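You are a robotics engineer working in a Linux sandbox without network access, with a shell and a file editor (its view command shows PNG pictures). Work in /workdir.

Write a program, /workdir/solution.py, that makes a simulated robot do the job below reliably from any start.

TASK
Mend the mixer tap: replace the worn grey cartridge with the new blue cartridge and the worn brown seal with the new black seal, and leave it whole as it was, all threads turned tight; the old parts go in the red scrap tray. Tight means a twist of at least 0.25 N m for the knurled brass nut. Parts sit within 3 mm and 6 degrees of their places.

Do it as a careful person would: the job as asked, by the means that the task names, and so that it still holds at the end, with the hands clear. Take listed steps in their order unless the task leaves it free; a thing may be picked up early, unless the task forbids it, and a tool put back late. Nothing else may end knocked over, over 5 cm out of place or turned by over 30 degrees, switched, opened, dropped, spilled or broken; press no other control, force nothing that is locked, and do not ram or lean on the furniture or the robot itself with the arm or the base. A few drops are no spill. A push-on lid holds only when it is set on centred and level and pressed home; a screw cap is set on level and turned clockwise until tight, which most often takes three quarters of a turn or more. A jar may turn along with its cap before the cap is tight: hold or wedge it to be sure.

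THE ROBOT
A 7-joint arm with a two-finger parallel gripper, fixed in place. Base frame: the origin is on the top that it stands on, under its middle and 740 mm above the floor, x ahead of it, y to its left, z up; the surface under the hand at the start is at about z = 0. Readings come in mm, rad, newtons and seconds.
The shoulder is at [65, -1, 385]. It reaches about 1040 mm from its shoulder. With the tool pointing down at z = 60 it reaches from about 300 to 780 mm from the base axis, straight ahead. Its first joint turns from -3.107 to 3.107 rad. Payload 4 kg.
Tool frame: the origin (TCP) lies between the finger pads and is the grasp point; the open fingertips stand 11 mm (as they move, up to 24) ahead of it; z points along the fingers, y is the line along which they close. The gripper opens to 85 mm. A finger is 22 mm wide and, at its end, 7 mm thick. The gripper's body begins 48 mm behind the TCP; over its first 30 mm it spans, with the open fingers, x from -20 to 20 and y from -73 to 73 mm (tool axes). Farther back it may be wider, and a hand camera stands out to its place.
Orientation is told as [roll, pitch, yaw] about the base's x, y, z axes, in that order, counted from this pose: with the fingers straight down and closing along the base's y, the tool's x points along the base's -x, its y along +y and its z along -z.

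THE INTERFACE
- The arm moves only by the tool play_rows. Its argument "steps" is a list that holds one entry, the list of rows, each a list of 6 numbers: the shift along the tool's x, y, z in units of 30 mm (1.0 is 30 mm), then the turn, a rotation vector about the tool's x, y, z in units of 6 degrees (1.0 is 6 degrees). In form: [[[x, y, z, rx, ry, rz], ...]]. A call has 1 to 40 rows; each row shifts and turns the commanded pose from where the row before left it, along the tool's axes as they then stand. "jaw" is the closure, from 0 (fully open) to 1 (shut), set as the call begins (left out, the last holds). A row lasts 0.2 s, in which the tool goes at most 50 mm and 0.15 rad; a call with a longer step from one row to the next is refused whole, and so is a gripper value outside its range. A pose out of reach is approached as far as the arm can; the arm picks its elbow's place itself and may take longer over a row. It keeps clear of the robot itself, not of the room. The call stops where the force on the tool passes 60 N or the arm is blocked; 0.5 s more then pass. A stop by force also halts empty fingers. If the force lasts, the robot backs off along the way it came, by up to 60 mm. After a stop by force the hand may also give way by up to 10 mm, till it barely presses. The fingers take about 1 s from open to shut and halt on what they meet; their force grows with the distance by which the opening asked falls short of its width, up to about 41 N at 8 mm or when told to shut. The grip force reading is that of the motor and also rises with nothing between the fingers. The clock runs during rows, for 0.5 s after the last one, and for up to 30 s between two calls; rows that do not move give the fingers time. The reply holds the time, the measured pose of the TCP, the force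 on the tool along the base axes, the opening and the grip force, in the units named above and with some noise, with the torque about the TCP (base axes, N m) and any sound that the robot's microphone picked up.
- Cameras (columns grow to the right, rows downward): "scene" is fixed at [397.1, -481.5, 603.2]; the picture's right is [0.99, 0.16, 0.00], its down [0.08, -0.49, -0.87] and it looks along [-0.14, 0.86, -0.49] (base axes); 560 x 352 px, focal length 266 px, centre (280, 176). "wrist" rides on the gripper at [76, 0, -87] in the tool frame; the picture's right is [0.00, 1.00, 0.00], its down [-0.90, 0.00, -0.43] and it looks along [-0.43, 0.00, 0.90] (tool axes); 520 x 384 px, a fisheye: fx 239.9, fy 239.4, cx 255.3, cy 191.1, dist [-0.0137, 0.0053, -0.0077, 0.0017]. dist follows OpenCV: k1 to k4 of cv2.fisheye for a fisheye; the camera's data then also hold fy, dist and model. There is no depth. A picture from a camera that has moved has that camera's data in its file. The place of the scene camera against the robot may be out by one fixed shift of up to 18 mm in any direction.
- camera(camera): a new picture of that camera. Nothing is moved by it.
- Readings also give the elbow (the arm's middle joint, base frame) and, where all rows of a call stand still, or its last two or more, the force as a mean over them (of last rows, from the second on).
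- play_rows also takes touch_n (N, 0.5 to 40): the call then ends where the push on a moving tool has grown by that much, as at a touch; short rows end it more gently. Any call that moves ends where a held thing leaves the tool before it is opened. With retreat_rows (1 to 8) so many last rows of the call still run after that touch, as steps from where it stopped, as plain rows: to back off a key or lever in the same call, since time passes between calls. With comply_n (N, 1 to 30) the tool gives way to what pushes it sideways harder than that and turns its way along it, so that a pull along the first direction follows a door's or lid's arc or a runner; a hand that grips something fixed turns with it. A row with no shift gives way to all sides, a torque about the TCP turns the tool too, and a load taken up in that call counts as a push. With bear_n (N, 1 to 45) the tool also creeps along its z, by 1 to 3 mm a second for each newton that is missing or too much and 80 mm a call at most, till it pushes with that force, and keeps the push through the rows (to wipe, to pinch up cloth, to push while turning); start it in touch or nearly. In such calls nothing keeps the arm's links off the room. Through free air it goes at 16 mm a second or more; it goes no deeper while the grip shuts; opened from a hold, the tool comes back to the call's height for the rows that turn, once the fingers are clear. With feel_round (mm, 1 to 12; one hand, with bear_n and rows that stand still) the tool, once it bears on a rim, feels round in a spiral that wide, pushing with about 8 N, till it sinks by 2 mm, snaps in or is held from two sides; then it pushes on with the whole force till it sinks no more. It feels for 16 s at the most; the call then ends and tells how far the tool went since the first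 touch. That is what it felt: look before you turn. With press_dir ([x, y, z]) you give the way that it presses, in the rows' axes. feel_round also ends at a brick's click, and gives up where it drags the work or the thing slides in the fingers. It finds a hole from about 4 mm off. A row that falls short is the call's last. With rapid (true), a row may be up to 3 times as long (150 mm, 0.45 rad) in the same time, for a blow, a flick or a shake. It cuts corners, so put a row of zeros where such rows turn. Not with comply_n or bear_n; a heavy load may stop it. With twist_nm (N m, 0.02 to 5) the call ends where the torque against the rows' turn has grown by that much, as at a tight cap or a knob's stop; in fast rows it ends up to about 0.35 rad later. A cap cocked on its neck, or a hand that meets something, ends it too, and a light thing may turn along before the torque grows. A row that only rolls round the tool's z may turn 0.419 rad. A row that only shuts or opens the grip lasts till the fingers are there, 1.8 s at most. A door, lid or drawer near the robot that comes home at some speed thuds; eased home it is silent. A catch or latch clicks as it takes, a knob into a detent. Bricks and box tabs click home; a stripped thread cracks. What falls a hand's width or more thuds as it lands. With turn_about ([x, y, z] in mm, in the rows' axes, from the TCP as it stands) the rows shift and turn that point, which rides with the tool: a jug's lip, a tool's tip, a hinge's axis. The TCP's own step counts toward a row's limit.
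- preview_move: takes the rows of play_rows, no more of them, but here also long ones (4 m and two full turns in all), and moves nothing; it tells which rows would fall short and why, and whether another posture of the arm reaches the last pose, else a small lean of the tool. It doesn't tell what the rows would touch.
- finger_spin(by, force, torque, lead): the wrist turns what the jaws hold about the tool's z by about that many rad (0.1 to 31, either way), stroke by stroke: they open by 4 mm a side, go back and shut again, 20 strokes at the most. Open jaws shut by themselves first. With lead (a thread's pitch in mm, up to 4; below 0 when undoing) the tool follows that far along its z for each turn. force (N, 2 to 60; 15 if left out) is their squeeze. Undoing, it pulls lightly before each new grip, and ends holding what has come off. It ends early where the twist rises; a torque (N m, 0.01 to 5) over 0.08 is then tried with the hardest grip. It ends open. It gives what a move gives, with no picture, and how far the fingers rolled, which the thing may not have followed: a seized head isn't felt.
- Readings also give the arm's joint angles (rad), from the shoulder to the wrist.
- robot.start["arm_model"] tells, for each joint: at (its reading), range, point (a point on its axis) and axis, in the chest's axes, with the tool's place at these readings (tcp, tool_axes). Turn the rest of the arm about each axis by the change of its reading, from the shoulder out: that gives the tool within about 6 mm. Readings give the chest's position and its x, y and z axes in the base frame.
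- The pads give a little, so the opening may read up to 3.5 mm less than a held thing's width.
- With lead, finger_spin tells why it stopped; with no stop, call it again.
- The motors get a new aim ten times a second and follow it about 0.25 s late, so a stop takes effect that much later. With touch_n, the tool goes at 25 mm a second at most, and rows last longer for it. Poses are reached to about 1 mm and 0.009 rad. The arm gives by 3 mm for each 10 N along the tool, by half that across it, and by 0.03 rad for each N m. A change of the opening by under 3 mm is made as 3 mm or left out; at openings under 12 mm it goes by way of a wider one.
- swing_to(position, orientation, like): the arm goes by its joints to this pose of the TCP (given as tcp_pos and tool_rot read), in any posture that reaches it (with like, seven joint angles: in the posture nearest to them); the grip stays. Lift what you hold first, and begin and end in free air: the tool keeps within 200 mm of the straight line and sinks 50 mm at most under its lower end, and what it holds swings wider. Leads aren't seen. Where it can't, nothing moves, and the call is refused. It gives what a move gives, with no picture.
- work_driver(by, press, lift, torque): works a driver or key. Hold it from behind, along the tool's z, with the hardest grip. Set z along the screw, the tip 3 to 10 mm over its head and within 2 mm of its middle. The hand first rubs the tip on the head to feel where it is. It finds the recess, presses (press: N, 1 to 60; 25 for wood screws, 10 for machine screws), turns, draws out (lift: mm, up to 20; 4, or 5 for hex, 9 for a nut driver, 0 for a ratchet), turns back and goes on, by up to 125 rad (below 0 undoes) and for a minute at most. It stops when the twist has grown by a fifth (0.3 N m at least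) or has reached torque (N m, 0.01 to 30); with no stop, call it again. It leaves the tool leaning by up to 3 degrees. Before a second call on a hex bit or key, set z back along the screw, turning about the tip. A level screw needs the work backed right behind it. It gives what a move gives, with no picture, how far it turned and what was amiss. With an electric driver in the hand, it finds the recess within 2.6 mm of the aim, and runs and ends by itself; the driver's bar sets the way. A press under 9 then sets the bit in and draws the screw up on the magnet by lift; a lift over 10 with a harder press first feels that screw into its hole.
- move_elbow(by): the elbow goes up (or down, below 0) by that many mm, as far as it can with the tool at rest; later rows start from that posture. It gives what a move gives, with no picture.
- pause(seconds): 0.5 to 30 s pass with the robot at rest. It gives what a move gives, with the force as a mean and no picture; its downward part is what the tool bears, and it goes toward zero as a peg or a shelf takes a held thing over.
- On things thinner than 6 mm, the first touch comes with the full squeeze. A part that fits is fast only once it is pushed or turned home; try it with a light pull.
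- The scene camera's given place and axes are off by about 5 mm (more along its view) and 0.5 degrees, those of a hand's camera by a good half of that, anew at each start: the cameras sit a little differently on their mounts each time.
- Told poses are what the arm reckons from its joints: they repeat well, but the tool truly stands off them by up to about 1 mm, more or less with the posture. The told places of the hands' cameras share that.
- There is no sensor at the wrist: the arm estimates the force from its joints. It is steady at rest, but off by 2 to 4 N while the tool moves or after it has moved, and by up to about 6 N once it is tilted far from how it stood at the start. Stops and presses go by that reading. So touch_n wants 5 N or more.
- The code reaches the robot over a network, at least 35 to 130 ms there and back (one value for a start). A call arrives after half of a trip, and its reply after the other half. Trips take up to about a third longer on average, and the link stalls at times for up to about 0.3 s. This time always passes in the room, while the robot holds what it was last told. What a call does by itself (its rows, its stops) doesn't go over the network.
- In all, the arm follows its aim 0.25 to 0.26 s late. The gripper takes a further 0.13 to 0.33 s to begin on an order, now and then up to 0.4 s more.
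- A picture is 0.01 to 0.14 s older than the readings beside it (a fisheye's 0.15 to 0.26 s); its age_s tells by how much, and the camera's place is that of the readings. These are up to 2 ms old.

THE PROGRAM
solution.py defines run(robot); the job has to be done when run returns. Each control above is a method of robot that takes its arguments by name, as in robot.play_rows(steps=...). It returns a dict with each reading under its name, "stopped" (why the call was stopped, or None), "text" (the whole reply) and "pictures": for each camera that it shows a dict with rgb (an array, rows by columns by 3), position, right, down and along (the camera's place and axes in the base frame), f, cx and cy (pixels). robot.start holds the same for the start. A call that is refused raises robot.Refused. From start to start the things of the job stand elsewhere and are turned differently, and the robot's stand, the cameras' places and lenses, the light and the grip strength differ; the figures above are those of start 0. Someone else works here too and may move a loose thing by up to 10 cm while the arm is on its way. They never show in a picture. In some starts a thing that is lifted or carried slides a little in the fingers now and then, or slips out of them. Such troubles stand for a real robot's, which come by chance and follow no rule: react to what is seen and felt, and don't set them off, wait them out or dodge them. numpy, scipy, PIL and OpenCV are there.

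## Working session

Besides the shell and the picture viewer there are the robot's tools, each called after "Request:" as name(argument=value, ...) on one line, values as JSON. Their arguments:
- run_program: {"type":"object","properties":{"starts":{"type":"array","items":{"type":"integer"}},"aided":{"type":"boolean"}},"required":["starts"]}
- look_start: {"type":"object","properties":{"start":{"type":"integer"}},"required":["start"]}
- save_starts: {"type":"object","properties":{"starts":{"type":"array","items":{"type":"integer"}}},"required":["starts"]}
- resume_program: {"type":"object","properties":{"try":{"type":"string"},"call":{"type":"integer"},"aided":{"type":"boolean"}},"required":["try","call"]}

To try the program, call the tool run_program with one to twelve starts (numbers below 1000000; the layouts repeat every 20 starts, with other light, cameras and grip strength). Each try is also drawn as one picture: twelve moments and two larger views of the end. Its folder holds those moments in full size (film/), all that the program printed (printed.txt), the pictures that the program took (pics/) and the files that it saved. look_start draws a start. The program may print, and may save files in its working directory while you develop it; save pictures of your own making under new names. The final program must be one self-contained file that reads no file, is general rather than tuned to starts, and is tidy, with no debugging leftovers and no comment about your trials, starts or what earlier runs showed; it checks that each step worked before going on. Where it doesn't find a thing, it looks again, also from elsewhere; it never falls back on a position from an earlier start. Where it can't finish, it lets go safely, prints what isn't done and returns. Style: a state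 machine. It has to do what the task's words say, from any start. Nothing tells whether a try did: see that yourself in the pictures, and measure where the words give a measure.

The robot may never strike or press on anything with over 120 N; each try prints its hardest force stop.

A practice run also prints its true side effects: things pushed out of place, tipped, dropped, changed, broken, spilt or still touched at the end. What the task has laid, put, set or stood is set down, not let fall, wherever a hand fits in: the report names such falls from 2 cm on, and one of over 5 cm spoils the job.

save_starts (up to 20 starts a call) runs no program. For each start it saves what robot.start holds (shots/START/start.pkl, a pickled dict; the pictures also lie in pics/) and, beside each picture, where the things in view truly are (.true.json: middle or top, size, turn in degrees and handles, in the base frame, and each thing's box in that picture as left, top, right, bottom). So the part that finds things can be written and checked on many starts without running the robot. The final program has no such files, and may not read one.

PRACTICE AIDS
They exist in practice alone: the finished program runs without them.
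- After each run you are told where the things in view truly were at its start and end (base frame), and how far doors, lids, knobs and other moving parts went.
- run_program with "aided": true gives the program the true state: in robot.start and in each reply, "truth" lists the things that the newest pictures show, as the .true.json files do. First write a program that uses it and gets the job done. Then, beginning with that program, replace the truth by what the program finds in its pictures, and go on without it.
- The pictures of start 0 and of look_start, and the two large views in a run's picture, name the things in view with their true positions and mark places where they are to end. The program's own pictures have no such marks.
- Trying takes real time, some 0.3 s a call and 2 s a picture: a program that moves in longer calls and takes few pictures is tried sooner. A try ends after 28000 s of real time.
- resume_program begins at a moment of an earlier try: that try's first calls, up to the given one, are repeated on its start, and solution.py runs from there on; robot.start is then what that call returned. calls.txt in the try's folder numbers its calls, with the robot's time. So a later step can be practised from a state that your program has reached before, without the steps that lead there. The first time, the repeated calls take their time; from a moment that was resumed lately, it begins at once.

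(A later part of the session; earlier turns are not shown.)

```bash
cd /workdir/dev; cat p_arm.py p_chart.py
```

```text
# ---------------------------------------------------------------- the arm

SHOULDER = np.array([60.0, 0.0, 385.0])
WRIST = 309.5               # how far the wrist lies behind the TCP
REACH = (252.0, 722.0)      # the wrist's least and greatest distance from the shoulder
HIGH = 340.0                # a height at which the hand clears everything


class Slipped(Exception):
    """The part has left the fingers."""


class Failed(Exception):
    """The job cannot go on."""


def attitude(yaw, lean=np.zeros(3)):
    """The tool's axes: fingers down at that yaw, then leaned by a level rotation vector."""
    return turn(lean) @ turn(yaw * Z) @ DOWN


def yaw_and_lean(tool):
    lean = turn_onto(-Z, tool[:3, 2])
    return heading(turn(-lean) @ -tool[:3, 0]), lean


def wrist_of(tool):
    return tool[:3, 3] - WRIST * tool[:3, 2] - SHOULDER


def twist_of(tool):
    """About the angle of the arm's last joint at that pose."""
    return wrap(yaw_and_lean(tool)[0] + math.pi - heading(wrist_of(tool)))


def in_reach(tool):
    return REACH[0] <= np.linalg.norm(wrist_of(tool)) <= REACH[1] and abs(twist_of(tool)) < 2.7


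def leaned_into_reach(tool):
    """The pose, leaned about its TCP as little as the arm needs to get there."""
    for _ in range(60):
        wrist = wrist_of(tool)
        length = np.linalg.norm(wrist)
        if REACH[0] <= length <= REACH[1]:
            break
        way = unit(np.cross(Z, wrist)) * (1 if length < REACH[0] else -1)
        tool = turned(tool, turn(0.01 * way), tool[:3, 3])
    return tool


def raised(tool):
    """The pose over that one at which the hand clears everything."""
    yaw, _ = yaw_and_lean(tool)
    return leaned_into_reach(frame([*tool[:2, 3], max(tool[2, 3], HIGH)], attitude(yaw)))


class Arm:
    """Moves the tool. It keeps the last reply and the pose that the tool was last told (aim)."""

    def __init__(self, robot):
        self.robot, self.reply = robot, robot.start
        self.aim = self.tool
        self.holding = False

    @property
    def tool(self):
        rotation = Rotation.from_euler("xyz", self.reply["tool_rot"]).as_matrix() @ DOWN
        return frame(self.reply["tcp_pos"], rotation)

    @property
    def opening(self):
        return self.reply["width"]

    @property
    def stopped(self):
        return self.reply["stopped"] or ""

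    def play(self, rows, **options):
        self.reply = self.robot.play_rows(steps=[np.asarray(rows, float).tolist()], **options)
        if self.holding and ("left the tool" in self.stopped or self.opening < 5):
            self.holding, self.aim = False, self.tool
            raise Slipped

    def line(self, start, goal, step, turn_step=0.14):
        """The poses on the straight way to the goal, turning the way that the last joint can."""
        (yaw, lean), (_, last_lean) = yaw_and_lean(start), yaw_and_lean(goal)
        joint = self.reply["joint angles"][6] if start is self.aim else 0.0
        swing = twist_of(goal) - joint - wrap(twist_of(start) - joint)
        swing += wrap(heading(wrist_of(goal)) - heading(wrist_of(start)))
        shift, leaning = (goal - start)[:3, 3], last_lean - lean
        count = max(np.linalg.norm(shift) / step, math.hypot(swing, np.linalg.norm(leaning)) / turn_step)
        return [frame(start[:3, 3] + share * shift, attitude(yaw + share * swing, lean + share * leaning))
                for share in spread(0, 1, 1 / max(count, 1))[1:]]

    def rows_through(self, poses):
        steps = [relative(a, b) for a, b in zip([self.aim, *poses], poses)]
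        return [[*step[:3, 3] / 30, *Rotation.from_matrix(step[:3, :3]).as_rotvec() / math.radians(6)]
                for step in steps]

    def follow(self, poses, **options):
        """Go through the poses; the result tells whether the tool got to the last one."""
        for first in range(0, len(poses), 40):
            some = poses[first:first + 40]
            self.play(self.rows_through(some), **options)
            if self.stopped or "out of reach" in self.reply["text"]:
                way = unit((some[-1] - self.aim)[:3, 3])
                on_line = shifted(self.aim, way * (way @ (self.tool - self.aim)[:3, 3]))
                self.aim = on_line if "row's line" in self.stopped else self.tool
                return False
            self.aim = some[-1]
        return True

    def move(self, goal, step=30.0, **options):
        """Go straight to the goal; a part that is left behind on purpose does not end the move."""
        arrived = self.follow(self.line(self.aim, goal, step), **options)
        if "left the tool" in self.stopped:
            arrived = self.follow(self.line(self.aim, goal, step), **options)
        return arrived

    def shift(self, shift, step=30.0, **options):
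        return self.move(shifted(self.aim, shift), step, **options)

    def settle(self, goal, tolerance=0.9):
        """Go to the goal and take out what friction in the joints leaves over."""
        if not np.allclose(goal, self.aim, atol=1e-3):
            self.move(goal)
        for _ in range(4):
            miss = relative(goal, self.tool)
            angles = Rotation.from_matrix(miss[:3, :3]).as_rotvec()
            if np.abs(miss[:3, 3]).max() < tolerance and np.abs(angles).max() < 0.01:
                break
            self.aim = goal @ frame(0.8 * miss[:3, 3], turn(0.8 * angles))
            self.move(goal)

    def roll(self, angles, rise=0.0, **options):
        """Turn the downward tool anticlockwise, as seen from above, and lift it meanwhile."""
        self.play([[0, 0, -rise / 30 / len(angles), 0, 0, -angle / math.radians(6)] for angle in angles], **options)
        self.aim = self.tool if self.stopped else self.aim @ frame(-rise * Z, turn(-sum(angles) * Z))

    def bear(self, force, twists=(0, 0, 0), **options):
        """Push along the tool with that force, while it turns about its axis by these angles."""
        before = self.tool
        self.play([[0, 0, 0, 0, 0, twist / math.radians(6)] for twist in twists], bear_n=force, **options)
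        self.aim = shifted(self.aim, (self.tool - before)[:3, 3])

    def ease_off(self):
        """Draw back till the tool barely presses."""
        for _ in range(3):
            push = -self.tool[:3, 2] @ self.reply["ft_force"]
            if push > 4:
                self.shift(-0.4 * push * self.aim[:3, 2], 4)

    def open(self, opening):
        self.holding = False
        self.play([[0] * 6], jaw=float(np.clip(1 - opening / WIDE_OPEN, 0, 1)))

    def shut(self):
        self.play([[0] * 6], jaw=1.0)

    def can_follow(self, poses):
        steps = [np.asarray(self.rows_through(poses)).tolist()]
        return not self.robot.preview_move(steps=steps).get("would fall short")

    def swing(self, goal):
        """Go to the goal by the joints, ending with the elbow up, if the arm can."""
        like = [heading(wrist_of(goal)), 0.7, 0.0, 1.6, 0.0, 0.85, twist_of(goal)]
        orientation = Rotation.from_matrix(goal[:3, :3] @ DOWN).as_euler("xyz")
        try:
            self.reply = self.robot.swing_to(position=goal[:3, 3].tolist(),
                                             orientation=orientation.tolist(), like=like)
        except self.robot.Refused:
            return False
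        self.aim = self.tool if self.stopped else goal
        return True

    def raise_elbow(self, aside=0.12):
        """Bring the elbow back up after rolls have swung it aside, so that poses repeat well."""
        if abs(self.reply["joint angles"][2]) > aside and not self.swing(self.aim):
            self.reply = self.robot.move_elbow(by=300)

    def picture(self):
        """A picture from the hand's camera, once the arm has come to rest."""
        self.play([[0] * 6])
        return self.robot.camera(camera="wrist")["pictures"]["wrist"]


# ---------------------------------------------------------------- room to move

class Chart:
    """The heights of what stands on the table round the tap, as seen from above."""

    CELL, HALF = 2.0, 400

    def __init__(self, centre):
        self.corner = centre[:2] - self.CELL * self.HALF
        self.heights = np.zeros((2 * self.HALF, 2 * self.HALF), np.float32)

    def _cells(self, points):
        cells = np.clip(np.round((points[..., :2] - self.corner) / self.CELL), 0, 2 * self.HALF - 1)
        return cells[..., 0].astype(int), cells[..., 1].astype(int)

    def _disc(self, radius):
        return cv2.getStructuringElement(cv2.MORPH_ELLIPSE, (2 * round(radius / self.CELL) + 1,) * 2)

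    def at(self, points):
        return self.heights[self._cells(points)]

    def clearance(self, points):
        return (points[:, 2] - self.at(points)).min()

    def including(self, things, margin=0.0):
        """A chart with these things on it too, and with all on it grown sideways by margin."""
        heights = np.zeros_like(self.heights)
        for thing in things:
            points = apply(thing.pose, thing.shape.skin)
            np.maximum.at(heights, self._cells(points), points[:, 2])
        chart = copy.copy(self)
        heights = np.maximum(self.heights, cv2.morphologyEx(heights, cv2.MORPH_CLOSE, np.ones((3, 3))))
        chart.heights = cv2.dilate(heights, self._disc(margin))
        return chart

    def mark_clutter(self, views, known):
        """Mark where no view shows the bare table or a known thing; the wider a patch, the higher."""
        steps = np.arange(2 * self.HALF) * self.CELL
        points = grid(steps, steps, [0]) + [*self.corner, 0]
        free = self.including(known, 8).heights > 0
        for view in views:
            free |= sample(view.mask("green"), view.project(points)).reshape(free.shape) > 0.5
        clutter = cv2.morphologyEx((~free).astype(np.uint8), cv2.MORPH_OPEN, self._disc(10))
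        depth = cv2.distanceTransform(clutter, cv2.DIST_L2, 5) * self.CELL
        self.heights = np.minimum(15 * clutter + 2 * depth, 260).astype(np.float32)


BITE = 9.0              # how far the fingertips reach past the middle of a grip
PLAY = 14.0             # by how much the fingers open beyond a part's width
SQUARE = 0.06           # the greatest slant of a part in the fingers at which it is fitted


@dataclass
class Grip:
    tool: np.ndarray
    width: float
    up: np.ndarray      # the direction in the part's frame that is to point up when it is set down


def next_up(part, tool):
    """The part's direction that is to point up next, on the way to standing upright."""
    rotation = part.pose[:3, :3]
    if part.flat:
        return Z if rotation[:, 2] @ (tool[:3, 0] * 0.2 - tool[:3, 2]) > 0 else -Z
    if tilt_of(part.pose) < 2.2:
        return Z
    return part.ups()[1] if part.levered else unit(rotation.T @ tool[:3, 0] * [1, 1, 0])


def grips(part, yaw, to_stand, chart):
    """The grips for which the hand has room, the most convenient first.

    yaw is the one preferred. If the part is to stand upright afterwards, the hand leans so that as
    much as possible of the turn is already made.
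    """
    axis, options = part.pose[:3, 2], []
    for swing in np.arange(-12, 12) * math.pi / 12:
        across = attitude(yaw + swing)[:, 1]
        ways = [(unit(across - (across @ axis) * axis), part.width, part.waist + rise, 0.1 * rise)
                for rise in (0, 4)[:2 - part.flat]]
        if part.levered:
            ways.append((axis * np.sign(across @ axis), part.shape.height, part.middle[2], 0))
        for (closing, width, waist, cost), pitch in product(ways, (0, .05, .11, .18, .3, .45)):
            for side in (1, -1)[:1 + (pitch > 0)]:
                if angle_between(closing, across) > 0.2:
                    continue
                ahead = turn(side * pitch * closing) @ unit(closing[2] * closing - Z)
                tool = frame(apply(part.pose, waist * Z) + (BITE - fingertips(width)) * ahead,
                             np.column_stack([np.cross(closing, ahead), closing, ahead]))
                up = next_up(part, tool) if to_stand else part.pose[2, :3]
                slant = angle_between(-ahead, part.pose[:3, :3] @ up)
                camera_under = slant > 0.5 and tool[:3, 0] @ part.pose[:3, :3] @ up < -0.3
                if not camera_under:
                    options.append((cost + 8 * slant + 0.5 * abs(swing), Grip(tool, width, up)))
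    for least_bite in (7, 2):
        for _, grip in sorted(options, key=lambda option: option[0]):
            hand = np.vstack([hand_points(grip.width + 3), hand_points(grip.width + PLAY + 3)])
            lift = max(0.0, 0.7 - chart.clearance(apply(grip.tool, hand)))
            tool = shifted(grip.tool, lift * grip.tool[:3, 2] / grip.tool[2, 2])
            bite = BITE - lift
            if (bite >= (least_bite if not part.flat else least_bite / 2.5) and in_reach(tool)
                    and chart.clearance(apply(tool, hand)) > 0
                    and not part.shape.contains(apply(relative(part.pose, tool), hand), 0).any()):
                yield replace(grip, tool=tool)


def set_downs(part, held, grip, spots, floor, yaw, chart):
    """The tool's poses that put the held part down on one of the spots, the most convenient first.

    Where grip.up cannot be brought quite upright, the part tips the rest of the way by itself.
    """
    body = apply(held, part.shape.hull)
    hand = np.vstack([hand_points(grip.width), hand_points(grip.width + PLAY + 6)])
    options = []
    for swing in np.arange(-6, 6) * math.pi / 6:
        upright = attitude(yaw + swing)
        lean = turn_onto(upright @ held[:3, :3] @ grip.up, Z)
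        needed = np.linalg.norm(lean)
        for angle in {min(needed, most) for most in (1.2, 1.05, 0.9)}:
            rotation = attitude(yaw + swing, unit(lean) * angle)
            lowest = (body @ rotation[2]).min()
            gap = max(0.0, lowest + 0.7 - (hand @ rotation[2]).min())
            if needed - angle < (0.75 if part.radius < 30 or part.levered else 0.4) and gap < 14:
                offset = [*-(rotation @ apply(held, part.middle))[:2], floor + gap - lowest]
                options += [(cost + 20 * abs(swing) + 400 * (needed - angle) + 10 * gap, rotation, spot + offset)
                            for cost, spot in spots]
    for _, rotation, position in sorted(options, key=lambda option: option[0]):
        tool = frame(position, rotation)
        if chart.clearance(apply(tool, np.vstack([body, hand]))) > -0.5 and in_reach(tool):
            yield tool
```

```bash
cd /workdir/dev; sed -n 1,330p p_repair.py
```

```text
# ---------------------------------------------------------------- the workplace

SURE = 0.27     # a likeness at which a search ends at once
LIKELY = 0.12   # the least at which a thing counts as found
FAINT = 0.08    # the least at which a thing counts as being where it was


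class Bench:
    """What is known of the workplace, and the moves and looks that rest on it."""

    def __init__(self, arm):
        self.arm = arm
        self.mount, self.white = np.zeros(6), white_of(arm.reply["pictures"]["wrist"])
        self.tap, self.parts = make_tap(), make_parts()
        self.scrap_tray, self.spares_tray = make_tray("scrap tray", "red"), make_tray("spares tray", "grey")
        self.clutter = None
        self.yaw = 0.0              # the hand's yaw for work on the tap: the camera over the spout
        self.load = np.zeros((0, 3))    # the points of what the hand holds, in the tool's frame

    def known(self, things, but=None):
        return [thing for thing in things if thing.pose is not None and thing is not but]

    def chart(self, but=None, margin=0.0):
        things = [self.tap, self.scrap_tray, self.spares_tray, *self.parts]
        return self.clutter.including(self.known(things, but), margin)

    def floors(self, points):
        """The heights of the level tops (table, plate, tray) under these points."""
        heights = np.zeros(len(points))
        for thing, half, height in ((self.tap, PLATE, PLATE[2]), (self.scrap_tray, TRAY, TRAY_FLOOR),
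                                    (self.spares_tray, TRAY, TRAY_FLOOR)):
            if thing.pose is not None:
                heights[(np.abs(apply(np.linalg.inv(thing.pose), points)) < half)[:, :2].all(1)] = height
        return heights

    def on_tap(self, part):
        return part.pose is not None and part.pose[2, 3] > 45 and apart(part.pose[:3, 3], self.tap.pose[:3, 3]) < 25

    def in_scrap_tray(self, part):
        points = apply(relative(self.scrap_tray.pose, part.pose), part.shape.hull)
        return (np.abs(points[:, :2]) < TRAY[:2]).all() and points[:, 2].min() < TRAY_FLOOR + 5

    def seat_of(self, part):
        return shifted(self.tap.pose, part.seat * Z)

    def over_tap(self, height, swing=0.0):
        return frame(self.tap.pose[:3, 3] + height * Z, attitude(self.yaw + swing))

    def as_in_tap(self, part):
        """The part with only those of its edges that the tap leaves to be seen."""
        shape, cartridge = part.shape.screened(self.tap.shape, -part.seat), self.parts[-2]
        if part.shape is not cartridge.shape:
            shape = shape.screened(cartridge.shape, cartridge.seat - part.seat)
        return replace(part, shape=shape)

    # ------------------------------------------------------------ moving

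    def way_to(self, goal):
        """The poses to the goal over all that is in the way; a held part is kept low."""
        arm = self.arm
        margin, step = (16, 18) if arm.holding else (20, 35)
        poses = [arm.aim, *arm.line(arm.aim, goal, step)]
        if self.clutter is None:
            return [leaned_into_reach(pose) for pose in poses[1:]]
        points = np.vstack([hand_points(round(arm.opening)), self.load[:len(self.load) * arm.holding]])
        chart = self.chart(margin=margin)
        needed = np.array([pose[2, 3] + margin - chart.clearance(apply(pose, points)) for pose in poses])
        heights = np.maximum(maximum_filter1d(needed, 3), [pose[2, 3] for pose in poses])
        if arm.holding:
            heights[1:-1] = np.maximum(maximum_filter1d(needed, 3), min(arm.aim[2, 3], goal[2, 3]))[1:-1]
        heights = np.minimum(np.maximum.accumulate(heights), np.maximum.accumulate(heights[::-1])[::-1])
        corners = [leaned_into_reach(shifted(pose, (z - pose[2, 3]) * Z)) for pose, z in zip(poses, heights)]
        return [pose for start, end in zip([arm.aim, *corners], [*corners, goal])
                if not np.allclose(start, end, atol=0.02) for pose in arm.line(start, end, 1.3 * step, 0.148)]

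    def travel(self, goal):
        """Go to the goal; where the arm gets stuck on the way, go on high up, by the joints."""
        arm = self.arm
        if not arm.holding and arm.aim[2, 3] > 200:
            arm.raise_elbow(0.6)
        for _ in range(2):
            if arm.follow(self.way_to(goal)) or np.linalg.norm((arm.tool - goal)[:3, 3]) < 10:
                return
            arm.move(raised(arm.aim))
            arm.swing(raised(goal))
        raise Failed("the hand does not get to where it is needed")

    def lookout(self, spot, height, backs=(0,)):
        """Free poses over the spot, all at one yaw, each so far back that the camera comes nearer."""
        chart, best = self.chart(margin=12), (math.inf, None)
        for swing in np.arange(-4, 4) * math.pi / 4:
            cost, poses = 30 * abs(swing), []
            for back in backs:
                rotation = attitude(self.yaw + swing)
                pose = leaned_into_reach(frame([*spot[:2], height] - back * rotation[:, 0], rotation))
                lift = max(0.0, 12 - chart.clearance(apply(pose, hand_points(WIDE_OPEN))))
                poses.append(leaned_into_reach(shifted(pose, lift * Z)))
                cost += lift + 300 * angle_between(poses[-1][:3, 2], -Z) + 1000 * (not in_reach(poses[-1]))
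            best = min(best, (cost, poses), key=lambda item: item[0])
        return best[1]

    # ------------------------------------------------------------ looking

    def look(self, tool=None):
        """A view from that pose, or from where the hand is, without the fingers."""
        if tool is not None:
            self.travel(tool)
        view = View(self.arm.picture(), self.mount, self.white)
        return view.without(clouds(self.arm.tool, finger_boxes(self.arm.opening)))

    def others(self, part):
        """The clouds of points of all that could be taken for the part when it is on the table."""
        hull = self.tap.shape.hull[self.tap.shape.hull[:, 2] > PLATE[2] + 1]
        screws = [(middle - 4, middle + 4) for middle in grid([-SCREW[0], SCREW[0]], [-SCREW[1], SCREW[1]], [6])]
        found = [apply(self.tap.pose, hull[hull[:, 1] < -26]), apply(self.tap.pose, hull[hull[:, 1] >= -26])]
        found += clouds(self.tap.pose, walls(PLATE, 1) + screws)
        for tray in self.known([self.scrap_tray, self.spares_tray]):
            found += clouds(tray.pose, walls(TRAY))
        return found + [apply(other.pose, other.shape.hull) for other in self.known(self.parts, part)]

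    def follow_tray(self, tray, view):
        """Find the tray again where it was or near there; the result tells how far it has moved."""
        pose = refine(tray, [view], tray.pose, SLIDING)
        score = likeness(tray, [view], pose)
        if score < 0.25:
            spots = tray.pose[:3, 3] + grid([-70, 0, 70], [-70, 0, 70], [0])
            other = refine(tray, [view], candidates(tray, view, spots, 40, True)[0][1], SLIDING)
            if likeness(tray, [view], other) > max(1.4 * score, LIKELY):
                pose = other
            elif score < LIKELY:
                return 0.0
        moved, tray.pose = apart(pose[:3, 3], tray.pose[:3, 3]), pose
        return moved

    def examine(self, part, spot):
        """The likeness and pose of the part near a spot on the table, and the two views of it."""
        height = min(2 * part.radius, 70) + 50
        views = [self.look(tool) for tool in self.lookout(spot, height, (105, -10))]
        for tray in self.known([self.scrap_tray, self.spares_tray]):
            if apart(tray.place, spot) < 130:
                self.follow_tray(tray, views[0])
        views = [view.without(self.others(part)) for view in views]
        spot = np.array([*spot[:2], self.floors([spot])[0]])
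        score, pose = identify(part, views, [spot], 25)
        if pose is not None:
            pose = at_rest(part, views, pose, self.floors([apply(pose, part.middle)])[0])
        return score, pose, views

    def examine_tap(self, part):
        """The same for a part that may be caught on the tap, at any height."""
        views = [self.look(tool) for tool in self.lookout(self.tap.pose[:3, 3], 190, (90, -10))]
        spots = [self.tap.pose[:3, 3] + z * Z for z in spread(part.seat, STEM_TOP, 12)]
        score, pose = identify(self.as_in_tap(part), views, spots, 8, True)
        return score * self.on_tap(replace(part, pose=pose)), pose, views

    def sightings(self, part, last_seen):
        """The spots on the table at which the part seems to lie, in wide views from several places."""
        places = [(0, -150), (250, -100), (-250, -100), (120, 30), (-120, 30), (450, -100), (-450, -100)]
        places = sorted((apply(self.tap.pose, [x, y, 0]) for x, y in places), key=lambda p: apart(p, last_seen))
        tried = []
        for place in [last_seen, *places]:
            out = (place - SHOULDER) * [1, 1, 0]
            place = SHOULDER + unit(out) * np.clip(np.linalg.norm(out), 300, 680)
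            view = self.look(self.lookout(place, 240)[0]).without(self.others(part))
            spots = likely_spots(part, view)
            spots = spots[self.clutter.at(spots) < 40][:12]
            if "grey" in part.colours:
                for thing in self.known([self.tap, self.spares_tray]):
                    spots = np.vstack([spots, apply(thing.pose, grid([-54, -18, 18, 54], [-38, 0, 38], [0]))])
            spots[:, 2] = self.floors(spots)
            spots = [spot for spot in spots if apart(spot, view.eye) < 400 and 150 < apart(spot, SHOULDER) < 900]
            for score, pose in distinct(part, candidates(part, view, spots, 22), 2, 30):
                spot = apply(pose, part.middle)
                if score > 0.05 and all(apart(spot, other) > 15 for other in tried):
                    tried.append(spot)
                    yield spot

    def search(self, part, last_seen):
        """Find the part, first where it was; the result is the views that show it."""
        def findings():
            if apart(last_seen, self.tap.pose[:3, 3]) < 45:
                yield self.examine_tap(part)
            elif was_known:
                yield self.examine(part, last_seen)
            for spot in self.sightings(part, last_seen):
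                yield self.examine(part, spot)

        was_known, best = part.pose is not None, (0.0, None, [])
        for finding in findings():
            best = max(best, finding, key=lambda item: item[0])
            if best[0] > SURE or (best[0] > LIKELY and was_known
                                  and apart(apply(best[1], part.middle), part.place) < 6):
                break
        if best[0] < LIKELY:
            raise Failed(f"the {part.name} is not to be found")
        part.pose = best[1]
        return best[2]


# ---------------------------------------------------------------- the job

ASIDE, SCRAP, FITTED = "set aside", "in the scrap tray", "fitted"
THREAD = 6.0            # the nut's travel on its thread
PITCH = 1.5
TIGHT = 0.3             # N m
PUSH = 30.0             # N, to press a part home
TRIES = 9               # grips for one step


class Repair:
    """The state machine. Each state is a method that does its work and returns the next state."""

    def __init__(self, robot):
        self.arm = Arm(robot)
        self.bench = Bench(self.arm)
        handle, shroud, nut, ring, old_seal, old_cartridge, new_cartridge, new_seal = self.bench.parts
        self.nut, self.old_seal, self.cartridges = nut, old_seal, (old_cartridge, new_cartridge)
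        scrapping = [(old_seal, SCRAP), (old_cartridge, SCRAP)]
        self.steps = ([(part, ASIDE) for part in (handle, shroud, nut, ring)] + scrapping
                      + [(part, FITTED) for part in (new_cartridge, new_seal, ring, nut, shroud, handle)]
                      + scrapping)
        self.placed = set()         # the parts that were set down, or pressed home, where they belong
        self.tries = self.misses = self.slides = 0
        self.last_seen, self.views, self.seated = None, [], False
        self.grip = self.held = self.as_gripped = None

    @property
    def part(self):
        return self.steps[0][0]

    @property
    def goal(self):
        return self.steps[0][1]

    def run(self):
        state = self.find_tap
        while state:
            try:
                state = state()
            except Slipped:
                state = self.recover
            except (Failed, self.arm.robot.Refused) as reason:
                print(f"Stopped: {reason}.")
                state = self.report if state in (self.let_go, self.withdraw) else self.let_go

    # ------------------------------------------------------------ getting ready

    def find_tap(self):
        """Look round for the red tray, and for the tap near it."""
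        arm, bench = self.arm, self.bench
        tap, tray = bench.tap, bench.scrap_tray
        arm.move(raised(arm.aim))
        bearing, twist = heading(wrist_of(arm.aim)), np.clip(arm.reply["joint angles"][6], -2.4, 2.4)

        def over(point, yaw=None):
            yaw = heading(point - SHOULDER) - math.pi + twist if yaw is None else yaw
            return leaned_into_reach(frame([*point[:2], HIGH], attitude(yaw)))

        swings = np.clip(bearing + np.array([0, -0.7, -1.4, -2.1, -1.0, 0.0, 0.7, 1.4, 2.1]), -2, 2)
        for place in [arm.aim[:3, 3], *(SHOULDER + 500 * level(swing) for swing in swings)]:
            view = bench.look(over(place))
            for _, pose in candidates(tray, view, likely_spots(tray, view)[:3], 40, True)[:1]:
                view = bench.look(over(pose[:3, 3]))
                score, tray.pose = candidates(tray, view, [pose[:3, 3]], 70, True)[0]
                if score < LIKELY:
                    continue
                spots = tray.pose[:3, 3] + grid(spread(-300, 300, 60), spread(-300, 300, 60), [0])
                patches = view.project(spots[:, None] + grid([-20, 0, 20], [-20, 0, 20], [0]))
                spots = [spot for spot, grey in zip(spots, sample(view.mask("grey"), patches).mean(1))
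                         if grey > 0.3 and apart(spot, tray.place) < 300]
                for _, pose in distinct(tap, candidates(tap, view, spots, 35, True), 3, 60):
                    bench.yaw = heading(pose[:3, 0]) + math.pi / 2
                    bench.yaw += math.pi * (abs(twist_of(over(pose[:3, 3], bench.yaw))) > 2.6)
                    self.views = [bench.look(over(apply(pose, -60 * Y), bench.yaw))]
                    score, pose = candidates(tap, self.views[0], [apply(pose, tap.middle * [1, 1, 0])], 35, True)[0]
                    tap.pose = refine(tap, self.views, pose, SLIDING)
                    if score > 0.15 and find_dots(self.views[0], apply(bench.seat_of(self.part), DOTS), 10)[1] > 0.04:
                        return self.measure_tap
        raise Failed("the tap is not to be found")

    def stroke_ends(self):
        """The swings from the working yaw between which the wrist can make half a turn."""
        twist = twist_of(self.bench.over_tap(100))
        low = np.clip(twist - math.pi * (twist > 0), -2.6, 2.6 - math.pi) - twist
        return low, low + math.pi

    def measure_tap(self):
        """Look at the tap from several sides, to learn its place and that of the camera."""
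        arm, bench = self.arm, self.bench
        near, far = sorted(self.stroke_ends(), key=abs)
        views = []
        for height, share in ((260, 0), (260, 0.5), (260, 1), (165, 1), (165, 0.5), (165, 0)):
            bench.travel(bench.over_tap(height, near + share * (far - near)))
            arm.raise_elbow()
            views.append(bench.look())
        bench.mount, bench.tap.pose, miss = calibrate(views, bench.tap, DOTS + self.part.seat * Z)
        if miss > 0.5:
            self.misses += 1
            if self.misses > 2:
                raise Failed("the views of the tap do not agree")
            return self.find_tap
        bench.yaw += wrap(2 * (heading(bench.tap.pose[:3, 0]) + math.pi / 2 - bench.yaw)) / 2
        self.views[0].remount(bench.mount)
        self.views += views
        return self.survey

    def survey(self):
        """Note the spares, the trays and the free parts of the table."""
        bench = self.bench
        *fitted, cartridge, seal = bench.parts
        for part in fitted:
            part.pose = bench.seat_of(part)
        bench.follow_tray(bench.scrap_tray, self.views[1])

        def spot_best(thing, spots_in, reach):
            poses = [refine(thing, self.views[:4], pose, SLIDING) for view in self.views[:4]
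                     for _, pose in distinct(thing, candidates(thing, view, spots_in(view), reach, True), 2, 30)]
            score, pose = max([(likeness(thing, self.views[:4], pose), pose) for pose in poses] + [(0, None)],
                              key=lambda item: item[0])
            thing.pose = pose if score > 0.06 else None

        spot_best(cartridge, lambda view: likely_spots(cartridge, view)[:8] + TRAY_FLOOR * Z, 30)
        if cartridge.pose is not None:
            spot_best(bench.spares_tray, lambda view: [cartridge.place * [1, 1, 0]], 55)
        if bench.spares_tray.pose is not None:
            spot_best(seal, lambda view: apply(bench.spares_tray.pose, grid([-35, 35], [0], [TRAY_FLOOR])), 35)
        bench.clutter = Chart(bench.tap.place)
        bench.clutter.mark_clutter(self.views, bench.known(
```

```bash
cd /workdir/dev; sed -n 330,660p p_repair.py; cat wrap.py build.sh hook_drop.py
```

```text
        bench.clutter.mark_clutter(self.views, bench.known(
            [bench.tap, bench.scrap_tray, bench.spares_tray, *bench.parts]))
        return self.begin_step

    # ------------------------------------------------------------ one step

    def begin_step(self):
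        if not self.steps:
            return self.withdraw
        self.tries = self.misses = self.slides = 0
        self.last_seen = self.bench.tap.place
        return self.locate

    def is_seated(self):
        """Look whether the part sits in its place in the tap."""
        part, bench = self.part, self.bench
        bench.travel(bench.over_tap(170))
        self.arm.raise_elbow()
        self.views, shown = [bench.look()], bench.as_in_tap(part)
        pose = refine(shown, self.views, bench.seat_of(part), (0.3, 0.3, 4, 0, 0, 0.1), (6, 3, 1.5, 1))
        return likeness(shown, self.views, pose) > FAINT and abs(pose[2, 3] - part.seat) < 4.5

    def locate(self):
        """Find the part, and judge from where it is whether the step is done."""
        part, bench = self.part, self.bench
        self.arm.open(WIDE_OPEN)
        if part.pose is not None:
            self.last_seen = part.place if not bench.on_tap(part) else part.pose[:3, 3]
        self.seated = apart(self.last_seen, bench.tap.pose[:3, 3]) < 45 and self.is_seated()
        if not self.seated:
            self.views = bench.search(part, self.last_seen)
            self.seated = np.linalg.norm((part.pose - bench.seat_of(part))[:3, 3]) < 3 and tilt_of(part.pose) < 0.12
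        if self.seated:
            part.pose = bench.seat_of(part)
        if self.goal == ASIDE:
            done = not bench.on_tap(part)
        else:
            done = part in self.placed and (self.seated if self.goal == FITTED else bench.in_scrap_tray(part))
        if done:
            print(f"The {part.name} is {self.goal}.")
            self.steps.pop(0)
            return self.begin_step
        self.tries += 1
        if self.tries > TRIES:
            raise Failed(f"the {part.name} does not get {self.goal}")
        return self.take

    def plan_set_down(self, held, grip, position):
        """The tool's poses at which the held part can be let go on the table or in the scrap tray."""
        part, bench = self.part, self.bench
        if self.goal == SCRAP:
            spots, floor = apply(bench.scrap_tray.pose, grid(spread(-40, 40, 10), spread(-24, 24, 12), [0])), TRAY_FLOOR
            margins = (12, 5, 0)
        else:
            spots, floor = apply(bench.tap.pose, grid(spread(-320, 320, 20), spread(-300, 0, 20), [0])), 0.0
            spots = [spot for spot in spots if 330 < apart(spot, SHOULDER) < 660]
            margins = (24, 10)
        spots = [(apart(spot, position), spot) for spot in spots]
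        yaw = yaw_and_lean(grip.tool)[0]
        for margin in margins:
            yield from set_downs(part, held, grip, spots, floor, yaw, bench.chart(part, margin))

    def choose_grip(self):
        part, bench = self.part, self.bench
        yaw = bench.yaw
        if part.symmetry and tilt_of(part.pose) < 0.5:
            yaw += wrap((heading(part.pose[:3, 0]) - heading(bench.tap.pose[:3, 0])) * math.tau / part.symmetry
                        ) * part.symmetry / math.tau
        yaw += self.misses * math.pi / 3 * (not self.seated)
        for grip in islice(grips(part, yaw, self.goal == FITTED, bench.chart(part)), 12):
            if self.seated or next(self.plan_set_down(relative(grip.tool, part.pose), grip, part.place), None) is not None:
                return grip
        raise Failed(f"there is no room to grip the {part.name}")

    def depth_of(self, held):
        """How far the hand has to draw back till its fingertips are clear of the part."""
        return fingertips(0) - apply(held, self.part.shape.hull)[:, 2].min() + 12

    def take(self):
        """Grip the part, after a last look from close by."""
        part, arm, bench = self.part, self.arm, self.bench
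        grip = self.choose_grip()
        held = relative(grip.tool, part.pose)
        back = -max(self.depth_of(held), 40) * grip.tool[:3, 2]
        arm.open(grip.width + PLAY)
        bench.travel(shifted(grip.tool, back))
        arm.raise_elbow()
        arm.settle(shifted(grip.tool, back))
        if not bench.on_tap(part):
            view = bench.look().without(bench.others(part))
            if likeness(part, [view], refine(part, [view], part.pose, SLIDING)) < FAINT:
                self.misses += 1
                return self.locate
            pose = refine(part, [*self.views, view, view], part.pose, SLIDING)
            grip.tool = shifted(grip.tool, apply(pose, part.waist * Z) - apply(part.pose, part.waist * Z))
            part.pose = pose
        arm.move(grip.tool, 5, touch_n=12)
        if np.linalg.norm((arm.tool - grip.tool)[:3, 3]) < 3:
            arm.settle(grip.tool)
            held = relative(arm.tool, part.pose)
            arm.shut()
            soft = part.flat and part.width < 34
            if (10 if soft else grip.width - 4) < arm.opening < grip.width + 2.5:
                self.grip, self.held = grip, shifted(held, -apply(held, part.waist * Z) * Y * (grip.width == part.width))
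                bench.load, arm.holding = apply(self.held, part.shape.hull), True
                self.placed.discard(part)
                return self.unscrew if part is self.nut and bench.on_tap(part) else self.lift
            arm.open(grip.width + PLAY)
        arm.move(shifted(grip.tool, back))
        self.misses += 1
        return self.locate

    def regrip(self, tool):
        """Open, swing round to that pose and grip the nut again."""
        if self.arm.holding:
            self.arm.open(self.part.width + PLAY)
        self.arm.roll(even_steps(twist_of(tool) - twist_of(self.arm.aim), 0.41))
        self.arm.settle(tool)
        self.arm.shut()
        self.arm.holding = True

    def unscrew(self):
        """Undo the nut by half turns, till it follows a light pull."""
        arm, bench = self.arm, self.bench
        low, _ = self.stroke_ends()
        height, lowest = arm.aim[2, 3], self.part.seat + self.held[2, 3]
        needed = round(2 * (lowest + THREAD - height) / PITCH) + 1 if height < lowest + THREAD - 2 else 0
        for stroke in range(needed + 6):
            if stroke >= needed:
                if arm.shift(9 * Z, 3, touch_n=14):
                    arm.roll(even_steps(twist_of(bench.over_tap(height)) - twist_of(arm.aim), 0.3), 3)
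                    return self.lift
                arm.move(shifted(arm.aim, (height - arm.aim[2, 3]) * Z))
            self.regrip(bench.over_tap(height, low))
            rise = np.clip(lowest + THREAD - height, 0, PITCH / 2)
            arm.roll(even_steps(math.pi, 0.3), rise)
            height += rise
        raise Failed("the nut does not come off")

    def lift(self):
        """Draw the part off the tap, or off the table, and choose where it goes."""
        part, arm, bench = self.part, self.arm, self.bench
        square = (self.held[:3, :3] @ self.grip.up)[2] < -math.cos(SQUARE) and abs(self.grip.up[2]) > 0.9
        to_tap = self.goal == FITTED and square
        if to_tap:
            if self.grip.up[2] < 0:
                self.held = turned(self.held, turn(math.pi * Y), apply(self.held, part.middle))
            self.as_gripped = fit_in_hand(part, bench.look(), arm.tool, self.held, arm.opening)
        on_tap, part.pose = bench.on_tap(part), None
        if on_tap:
            drawn = arm.shift(22 * Z, 4)
            if drawn and part.flat and self.seated and part.width < 34:
                drawn = self.grip_deeper()
            if not (drawn and arm.move(shifted(arm.aim, max(0, self.entry() - (arm.aim @ self.held)[2, 3]) * Z), 8)):
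                return self.release
        return self.fit if to_tap else self.set_down

    def grip_deeper(self):
        """A seal that is off its seat goes oval and would spring from the fingertips."""
        arm = self.arm
        arm.open(self.part.width + 9)
        arm.settle(shifted(arm.aim, -12 * Z))
        arm.shut()
        arm.holding = True
        self.held = shifted(self.held, -9 * Z)
        return True

    def entry(self):
        """The height at which the part's foot is clear of the tap."""
        return 7 + (self.bench.tap.shape.height if self.part in self.cartridges else STEM_TOP)

    def set_down(self):
        """Put the part on a free spot of the table, or in the scrap tray, till it touches."""
        arm, bench = self.arm, self.bench
        for _ in range(3):
            plans = islice(self.plan_set_down(self.held, self.grip, arm.aim[:3, 3]), 40)
            tool = next((tool for tool in plans if angle_between(tool[:3, 2], -Z) < 0.3
                         or arm.can_follow(arm.line(arm.aim, tool, 200, 0.3))), None)
            if tool is None:
                raise Failed(f"there is no room to set the {self.part.name} down")
            bench.travel(shifted(tool, (30 if self.goal == SCRAP else 12) * Z))
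            if self.goal != SCRAP or bench.follow_tray(
                    bench.scrap_tray, bench.look().without([apply(arm.tool, bench.load)])) < 4:
                break
        arm.move(shifted(tool, -12 * Z), 2, touch_n=7)
        arm.ease_off()
        if self.goal == SCRAP:
            self.placed.add(self.part)
        return self.release

    def release(self):
        arm = self.arm
        self.part.pose = arm.tool @ self.held
        arm.open(self.grip.width + PLAY)
        arm.shift(-self.depth_of(self.held) * arm.aim[:3, 2], 12)
        return self.locate

    def recover(self):
        """The part has slipped out: let it come to rest and look for it from there."""
        arm = self.arm
        print(f"The {self.part.name} has slipped out of the fingers.")
        self.part.pose, self.last_seen = None, arm.tool[:3, 3] * [1, 1, 0]
        self.placed.discard(self.part)
        arm.open(self.grip.width + PLAY)
        arm.shift(50 * Z)
        arm.reply = arm.robot.pause(seconds=2)
        return self.locate

    # ------------------------------------------------------------ putting together

    def tool_for(self, height):
        """The tool's pose that holds the part over its seat, with its foot at that height."""
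        part, bench = self.part, self.bench
        seat = shifted(bench.tap.pose, height * Z)
        held = turned(self.held, turn(turn_onto(self.held[:3, 2], -Z)), apply(self.held, part.waist * Z))
        off = wrap(bench.yaw - yaw_and_lean(seat @ np.linalg.inv(held))[0])
        swings = np.arange(-2, 3) * part.symmetry if part.symmetry else [off]
        tools = [seat @ frame(rotation=turn(swing * Z)) @ np.linalg.inv(held) for swing in swings]
        tool = min(tools, key=lambda tool: abs(wrap(yaw_and_lean(tool)[0] - bench.yaw)) + 9 * (not in_reach(tool)))
        return frame(tool[:3, 3], attitude(yaw_and_lean(tool)[0]))

    def fit(self):
        """Bring the part over the tap, see that it has not slid, and press it home."""
        part, arm, bench = self.part, self.arm, self.bench
        bench.travel(self.tool_for(self.entry()))
        (before, clear), (now, score) = self.as_gripped, fit_in_hand(
            part, bench.look(), arm.tool, self.held, arm.opening)
        if (abs(now[0] - before[0]) > 1.8 or score < 0.35 * clear) and self.slides < 2:
            self.slides += 1
            return self.set_down
        if part in self.cartridges:
            self.held = self.held @ frame(rotation=turn((now[2] + before[2]) / 2 * Z))
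        arm.settle(self.tool_for(self.entry()), 0.45)
        home = self.tool_for(part.seat + THREAD * (part is self.nut))
        for width in (2, 3, 4):
            arm.move(shifted(arm.aim, (home[2, 3] - 3 - arm.aim[2, 3]) * Z), 3, touch_n=10)
            if arm.tool[2, 3] < home[2, 3] + 1.5:
                break
            arm.bear(PUSH / 2, feel_round=width)
            if part.symmetry and arm.tool[2, 3] > home[2, 3] + 1.5:
                arm.bear(12, np.repeat([0.03, -0.03, 0.03], [4, 8, 4]))
        arm.ease_off()
        if arm.tool[2, 3] > home[2, 3] + 6:
            arm.move(self.tool_for(self.entry()), 5)
            return self.set_down
        return self.tighten if part is self.nut else self.press

    def tighten(self):
        """Screw the nut down by half turns, then turn it slowly till it bears the twist asked for.

        The twist is the drop in the torque as the fingers open, which leaves out the joints' friction.
        """
        arm, bench = self.arm, self.bench
        _, high = self.stroke_ends()
        lowest = self.part.seat + self.held[2, 3]
        height, resists = lowest + THREAD, False
        for _ in range(20):
            self.regrip(bench.over_tap(height, high))
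            if resists:
                arm.roll(-np.linspace(0.012, 0.002, 36), twist_nm=0.9)
                loaded = arm.reply["ft_torque"][2]
                arm.open(self.part.width + PLAY)
                twist = arm.reply["ft_torque"][2] - loaded
                if twist > TIGHT:
                    print(f"The nut bears a twist of {twist:.2f} N m.")
                    return self.press
                resists = twist > TIGHT / 2
            else:
                sink = min(PITCH / 2, height - lowest)
                arm.roll(even_steps(-math.pi, 0.3), -sink - 0.5, twist_nm=0.4)
                height -= sink
                resists = bool(arm.stopped) or height < lowest + 0.1
        return self.release

    def press(self):
        """Press the part home with the fingertips, which also feel whether it is at its height."""
        part, arm, bench = self.part, self.arm, self.bench
        opening = 0 if part.symmetry else 25
        home = part.seat + part.shape.height + fingertips(opening)
        part.pose = bench.seat_of(part)
        arm.open(part.width + PLAY)
        arm.aim = arm.tool
        arm.move(bench.over_tap(max(home + 8, STEM_TOP + 20)), 12)
        arm.open(opening)
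        arm.settle(arm.aim)
        arm.move(bench.over_tap(home - 6), 3, touch_n=10)
        for force in (PUSH, 1.5 * PUSH):
            arm.bear(force, [0] * 8)
            if arm.tool[2, 3] < home + 0.8:
                break
        if -3.5 < arm.tool[2, 3] - home < 1.8:
            self.placed.add(part)
        arm.ease_off()
        arm.shift(1.5 * Z)
        arm.open(WIDE_OPEN)
        arm.aim = arm.tool
        arm.move(bench.over_tap(170), 12)
        return self.locate

    # ------------------------------------------------------------ the end

    def let_go(self):
        """Lower what is still held till it touches, and open the fingers."""
        arm = self.arm
        if arm.holding:
            arm.holding = False
            arm.shift(-arm.aim[2, 3] * Z, 5, touch_n=8)
            arm.ease_off()
            arm.open(self.grip.width + PLAY)
            arm.shift(-self.depth_of(self.held) * arm.aim[:3, 2], 12)
        return self.withdraw

    def withdraw(self):
        self.arm.move(raised(self.arm.aim))
        return self.report

    def report(self):
        left = dict.fromkeys(f"{part.name} {goal}" for part, goal in self.steps
                             if goal != SCRAP or part not in self.placed or part is self.part)
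        print("Not done: " + "; ".join(left) + "." if left else "The tap is mended.")


def run(robot):
    Repair(robot).run()


# ======== development wrapper
import builtins, traceback, pickle, time, sys
_log = open('log.txt', 'w')
def print(*a): builtins.print(*a, file=_log, flush=True)
np.set_printoptions(precision=1, suppress=True, linewidth=200)
G = dict(n=0, pic=0, truth={})
class Proxy:
    def __init__(s, r): s.r = r; s.start = r.start; s.Refused = r.Refused
    def __getattr__(s, name):
        def call(**kw):
            G['n'] += 1
            rep = getattr(s.r, name)(**kw)
            for t in rep.get('truth') or []: G['truth'][t['name']] = t
            if name == 'camera':
                R = G['job']; a = R.arm; d = dict(rep['pictures']['wrist']); d.update(tcp=a.reply['tcp_pos'], rot=a.reply['tool_rot'], width=a.opening, truth=rep.get('truth'), mount=R.bench.mount, white=R.bench.white, tap=R.bench.tap.pose)
                pickle.dump(d, open(f'p{G["n"]}.pkl', 'wb')); G['pic'] = G['n']
                for t in rep.get('truth') or []:
                    if R.steps and R.bench.clutter is not None and t['name'] == TN.get(R.part.name, R.part.name): print('    T', apply(np.linalg.inv(R.bench.tap.pose), t['centre']), 'tilt', t['tilt'], 'yaw', t['yaw'], t['foot_top_z'])
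            elif name == 'preview_move': print('      preview', repr(rep.get('would fall short'))[:150])
            else:
                extra = [l for l in rep['text'].split('\n') if not l.startswith(('clock', 'tcp_pos', 'tool_rot', 'ft_', 'width', 'finger_force', 'elbow', 'chest', 'mean force', 'joint'))]
                opts = {k: (round(v, 2) if isinstance(v, float) else v) for k, v in kw.items() if k not in ('steps', 'like', 'position', 'orientation')}
                T = G['job'].bench.tap.pose; p = np.array(rep['tcp_pos']); p = p if T is None else apply(np.linalg.inv(T), p)
                print(f'    .{G["n"]} {name[:5]}', len(kw['steps'][0]) if 'steps' in kw else '', opts or '', 't', rep['clock'], p, f"L{math.degrees(math.hypot(*rep['tool_rot'][:2])):.1f}", 'F', rep['ft_force'], 'Tz', rep['ft_torque'][2], 'w', rep['width'], 'q', np.array(rep['joint angles'])[[2, 5, 6]], ' | '.join(x[:70] for x in extra))
            return rep
        return call
def short(x):
    T = G['job'].bench.tap.pose
    if isinstance(x, np.ndarray) and x.shape == (4, 4):
        y = x if T is None else relative(T, x)
        return f'<{y[:3, 3]} tilt {math.degrees(tilt_of(y)):.0f} yaw {math.degrees(heading(y[:3, 0])):.0f}>'
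    if isinstance(x, (tuple, list)): return '(' + ' '.join(short(y) for y in x if not isinstance(y, (View, list))) + ')'
    if isinstance(x, (float, np.floating)): return f'{x:.2f}'
    if isinstance(x, Thing): return x.name
    if isinstance(x, Grip): return f'Grip{short(x.tool)} w{x.width} up{x.up}'
    if isinstance(x, np.ndarray): return str(x.round(2).tolist())
    return '' if isinstance(x, (View, Bench, Repair)) else str(x)
def spy(owner, name, args=slice(0, 0)):
    f = owner[name] if isinstance(owner, dict) else getattr(owner, name)
    def g(*a, **k):
        t0 = time.process_time(); r = f(*a, **k); print(f'  {name}{short(a[args])} -> {short(r)} p{G["pic"]} {time.process_time() - t0:.1f}s'); return r
    owner.__setitem__(name, g) if isinstance(owner, dict) else setattr(owner, name, g)
for n in ('examine', 'examine_tap', 'follow_tray'): spy(Bench, n, slice(1, 2))
for n in ('is_seated', 'choose_grip'): spy(Repair, n)
for n in ('fit_in_hand', 'calibrate'): spy(globals(), n)
_lk = likeness
def likeness(thing, views, pose):
    r = _lk(thing, views, pose); who = sys._getframe(1).f_code.co_name
    if who in ('is_seated', 'take', 'follow_tray'): print(f'   L[{who}] {thing.name} {r:.2f} {short(pose)}')
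    return r
TN = {'handle': 'mixer handle', 'shroud': 'chrome shroud', 'nut': 'knurled brass nut', 'worn seal': 'worn brown seal', 'worn cartridge': 'worn grey cartridge', 'new cartridge': 'new blue cartridge', 'new seal': 'new black seal'}
def state_spy(name):
    f = getattr(Repair, name)
    def g(s):
        print(f'{name.upper()} [{s.part.name if s.steps else ""}] call {G["n"]} t {s.arm.reply["clock"]}')
        if name == 'begin_step': pickle.dump({k: v for k, v in dict(mount=s.bench.mount, white=s.bench.white, yaw=s.bench.yaw, poses=[t.pose for t in (s.bench.tap, s.bench.scrap_tray, s.bench.spares_tray, *s.bench.parts)], left=len(s.steps), call=G['n'], placed=[p.name for p in s.placed]).items()}, open(f'state{len(s.steps)}.pkl', 'wb'))
        if 'HOOK' in globals():
            r = HOOK(s, name)
            if r: return r
        r = f(s)
        if name == 'survey':
            print('  survey', *[f'{t.name} {short(t.pose)}' for t in (s.bench.scrap_tray, s.bench.spares_tray, *s.bench.parts[-2:])]); np.save('clutter.npy', s.bench.clutter.heights.astype(np.uint16))
        if name == 'locate' and s.steps and s.part.pose is not None and r == s.take and (t := G['truth'].get(TN.get(s.part.name, s.part.name))):
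            print('  truth - mine', np.array(t['centre']) - s.part.place, 'tilt', t['tilt'], 'yaw', t['yaw'], round(math.degrees(heading(s.part.pose[:3, 0]))))
        return r
    setattr(Repair, name, g)
for n in STATES: state_spy(n)
def run(robot):
    G['job'] = Repair(Proxy(robot))
    try: G['job'].run()
    except Exception: print(traceback.format_exc()); builtins.print('crash')
    builtins.print('left', len(G['job'].steps))
#!/bin/bash
cd /workdir/dev
cat p_head.py p_shape.py p_things.py p_hand.py p_view.py p_calib.py p_find.py p_arm.py p_chart.py p_repair.py > final.py
if [ "$1" = final ]; then cp final.py ../solution.py; else
{ cat final.py; echo "STATES = 'find_tap measure_tap survey begin_step locate take unscrew lift set_down release recover fit press tighten let_go withdraw report'.split()"; cat wrap.py "$@"; } > ../solution.py; fi
python -m py_compile ../solution.py && wc -l ../solution.py

import random
_follow = Arm.follow
def follow(self, poses, **o):
    rng = G.setdefault('rng', random.Random(int(abs(self.robot.start['tcp_pos'][0]) * 1000 + self.robot.start['pictures']['wrist']['rgb'].sum())))
    J = G['job']
    if self.holding and sys._getframe(1).f_code.co_name == 'travel' and J.tries == 1 and G.get('dropped') != len(J.steps) and rng.random() < PDROP:
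        G['dropped'] = len(J.steps)
        k = rng.randrange(1, max(2, len(poses) - 2)); _follow(self, poses[:k], **o)
        print('FORCED DROP'); _follow(self, poses[k:k + 3], jaw=max(0, 1 - (self.opening + 24) / 85)); self.holding = False; self.aim = self.tool
        raise Slipped
    return _follow(self, poses, **o)
Arm.follow = follow
PDROP = 0.0
```

```bash
cd /workdir/dev; cat sim.py s.py ed.py; ls ../runs/023_start4 | head -40; python -c "import pyflakes" 
```

```text
"""offline: rebuild a Repair object from a run's saved state, without a robot"""
import pickle, math, sys, time, os, glob
import numpy as np, cv2
from tools import load, sheet
for f in 'p_head p_shape p_things p_hand p_view p_calib p_find p_arm p_chart p_repair'.split(): exec(compile(open(f+'.py').read(),f,'exec'))
np.set_printoptions(precision=2,suppress=True,linewidth=200)
cv2.setNumThreads(1)
class Fake:
    Refused=KeyError
    def __init__(s,p): s.start=dict(tcp_pos=p['tcp'],tool_rot=p['rot'],width=p['width'],pictures={'wrist':p},stopped=None); s.start['joint angles']=[0]*7
def job(d,left,pic):
    p=load(f'../runs/{d}/p{pic}.pkl'); R=Repair(Fake(p)); S=load(f'../runs/{d}/state{left}.pkl'); b=R.bench
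    b.mount,b.white,b.yaw=S['mount'],S['white'],S['yaw']
    for t,q in zip((b.tap,b.scrap_tray,b.spares_tray,*b.parts),S['poses']): t.pose=q
    b.clutter=Chart(b.tap.place); b.clutter.heights=np.load(f'../runs/{d}/clutter.npy').astype(np.float32)
    R.steps=R.steps[len(R.steps)-left:]; R.d=d; R.arm.reply['joint angles'][6]=twist_of(R.arm.aim)
    return R
def look(R,pic,hide=()):
    p=load(f'../runs/{R.d}/p{pic}.pkl'); R.arm.reply.update(tcp_pos=p['tcp'],tool_rot=p['rot'],width=p['width']); R.arm.aim=R.arm.tool; R.arm.reply['joint angles'][6]=twist_of(R.arm.aim)
    R.arm.picture=lambda:p
    v=R.bench.look().without(hide); v.pic=p; v.tool=R.arm.tool; return v
def zoom(v,centre,half,s,curves=(),img=None):
    q=v.project(np.array(centre,float)); x0,y0=(q-half).round().astype(int)
    M=np.array([[1/s,0,x0+.5/s-.5],[0,1/s,y0+.5/s-.5]]); im=cv2.warpAffine(v.pic['rgb'] if img is None else img,M,(int(2*half*s),int(2*half*s)),flags=cv2.INTER_CUBIC|cv2.WARP_INVERSE_MAP)
    for P,col in curves:
        for u in (v.project(P)-[x0,y0]+.5)*s-.5: cv2.circle(im,(int(round(u[0]*8)),int(round(u[1]*8))),7,col,-1,cv2.LINE_AA,3)
    return im
def draw(v,shape,pose,half=45,s=3,mid=None):
    o=shape.outline(eye_in(pose,v)); c=apply(pose,(shape.hull.min(0)+shape.hull.max(0))/2) if mid is None else mid
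    return zoom(v,c,half,s,[(apply(pose,o[:,:3]),(255,0,255))])
from multiprocessing import Pool
def pmap(f,jobs):
    with Pool(2) as P: return [r for r in P.map(f,jobs,1) if r is not None]
import sys,re,glob
for d in sorted(glob.glob(f'../runs/{sys.argv[1]}_start*'),key=lambda d:int(d.split('start')[1])):
    if len(sys.argv)>2 and d.split('start')[1] not in sys.argv[2:]: continue
    out=[];cur='';L=open(d+'/log.txt').read().split('\n')
    for l in L:
        m=re.match(r'([A-Z_]+) \[(.*)\] call (\d+)',l)
        if m:
            if m[1]=='BEGIN_STEP': out.append(cur); cur=f'{m[2]}@{m[3]}:'
            elif m[1] not in('LOCATE','RELEASE','LIFT'): cur+=' '+m[1][:5].lower()+(f'@{m[3]}' if m[1]=='RECOVER' else '')
        elif l.startswith('  examine'): cur+=' e'+('t' if 'examine_tap' in l else '')+re.search(r'-> \(-?0?([\d.]+)',l)[1]
        elif 'is_seated() -> False' in l: cur+=' !seat'
        elif l.startswith(('Stopped','Not done')) or re.match(r'\w*Error',l): cur+=' **'+l[:70]
    out.append(cur)
    print('==',d[8:],L[-2][:40])
    for c in out:
        if c.count('take')>1 or c.count(' e')>2 or '**' in c or '!seat' in c or 'recov' in c or c.count('find')>1: print('  ',c[:int(420)]+(' ...'+c[-130:] if len(c)>420 else ''))
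def rep(f,*pairs):
    s=open(f).read()
    for a,b in zip(pairs[::2],pairs[1::2]):
        assert s.count(a)==1,(f,s.count(a),a)
        s=s.replace(a,b)
    open(f,'w').write(s)
calls.txt
clutter.npy
film
film.png
log.txt
p10.pkl
p13.pkl
p17.pkl
p21.pkl
p24.pkl
p28.pkl
p32.pkl
p36.pkl
p4.pkl
p50.pkl
p53.pkl
p7.pkl
pics
printed.txt
solution.py
state14.pklTraceback (most recent call last):
  File "<string>", line 1, in <module>
    import pyflakes
ModuleNotFoundError: No module named 'pyflakes'
```

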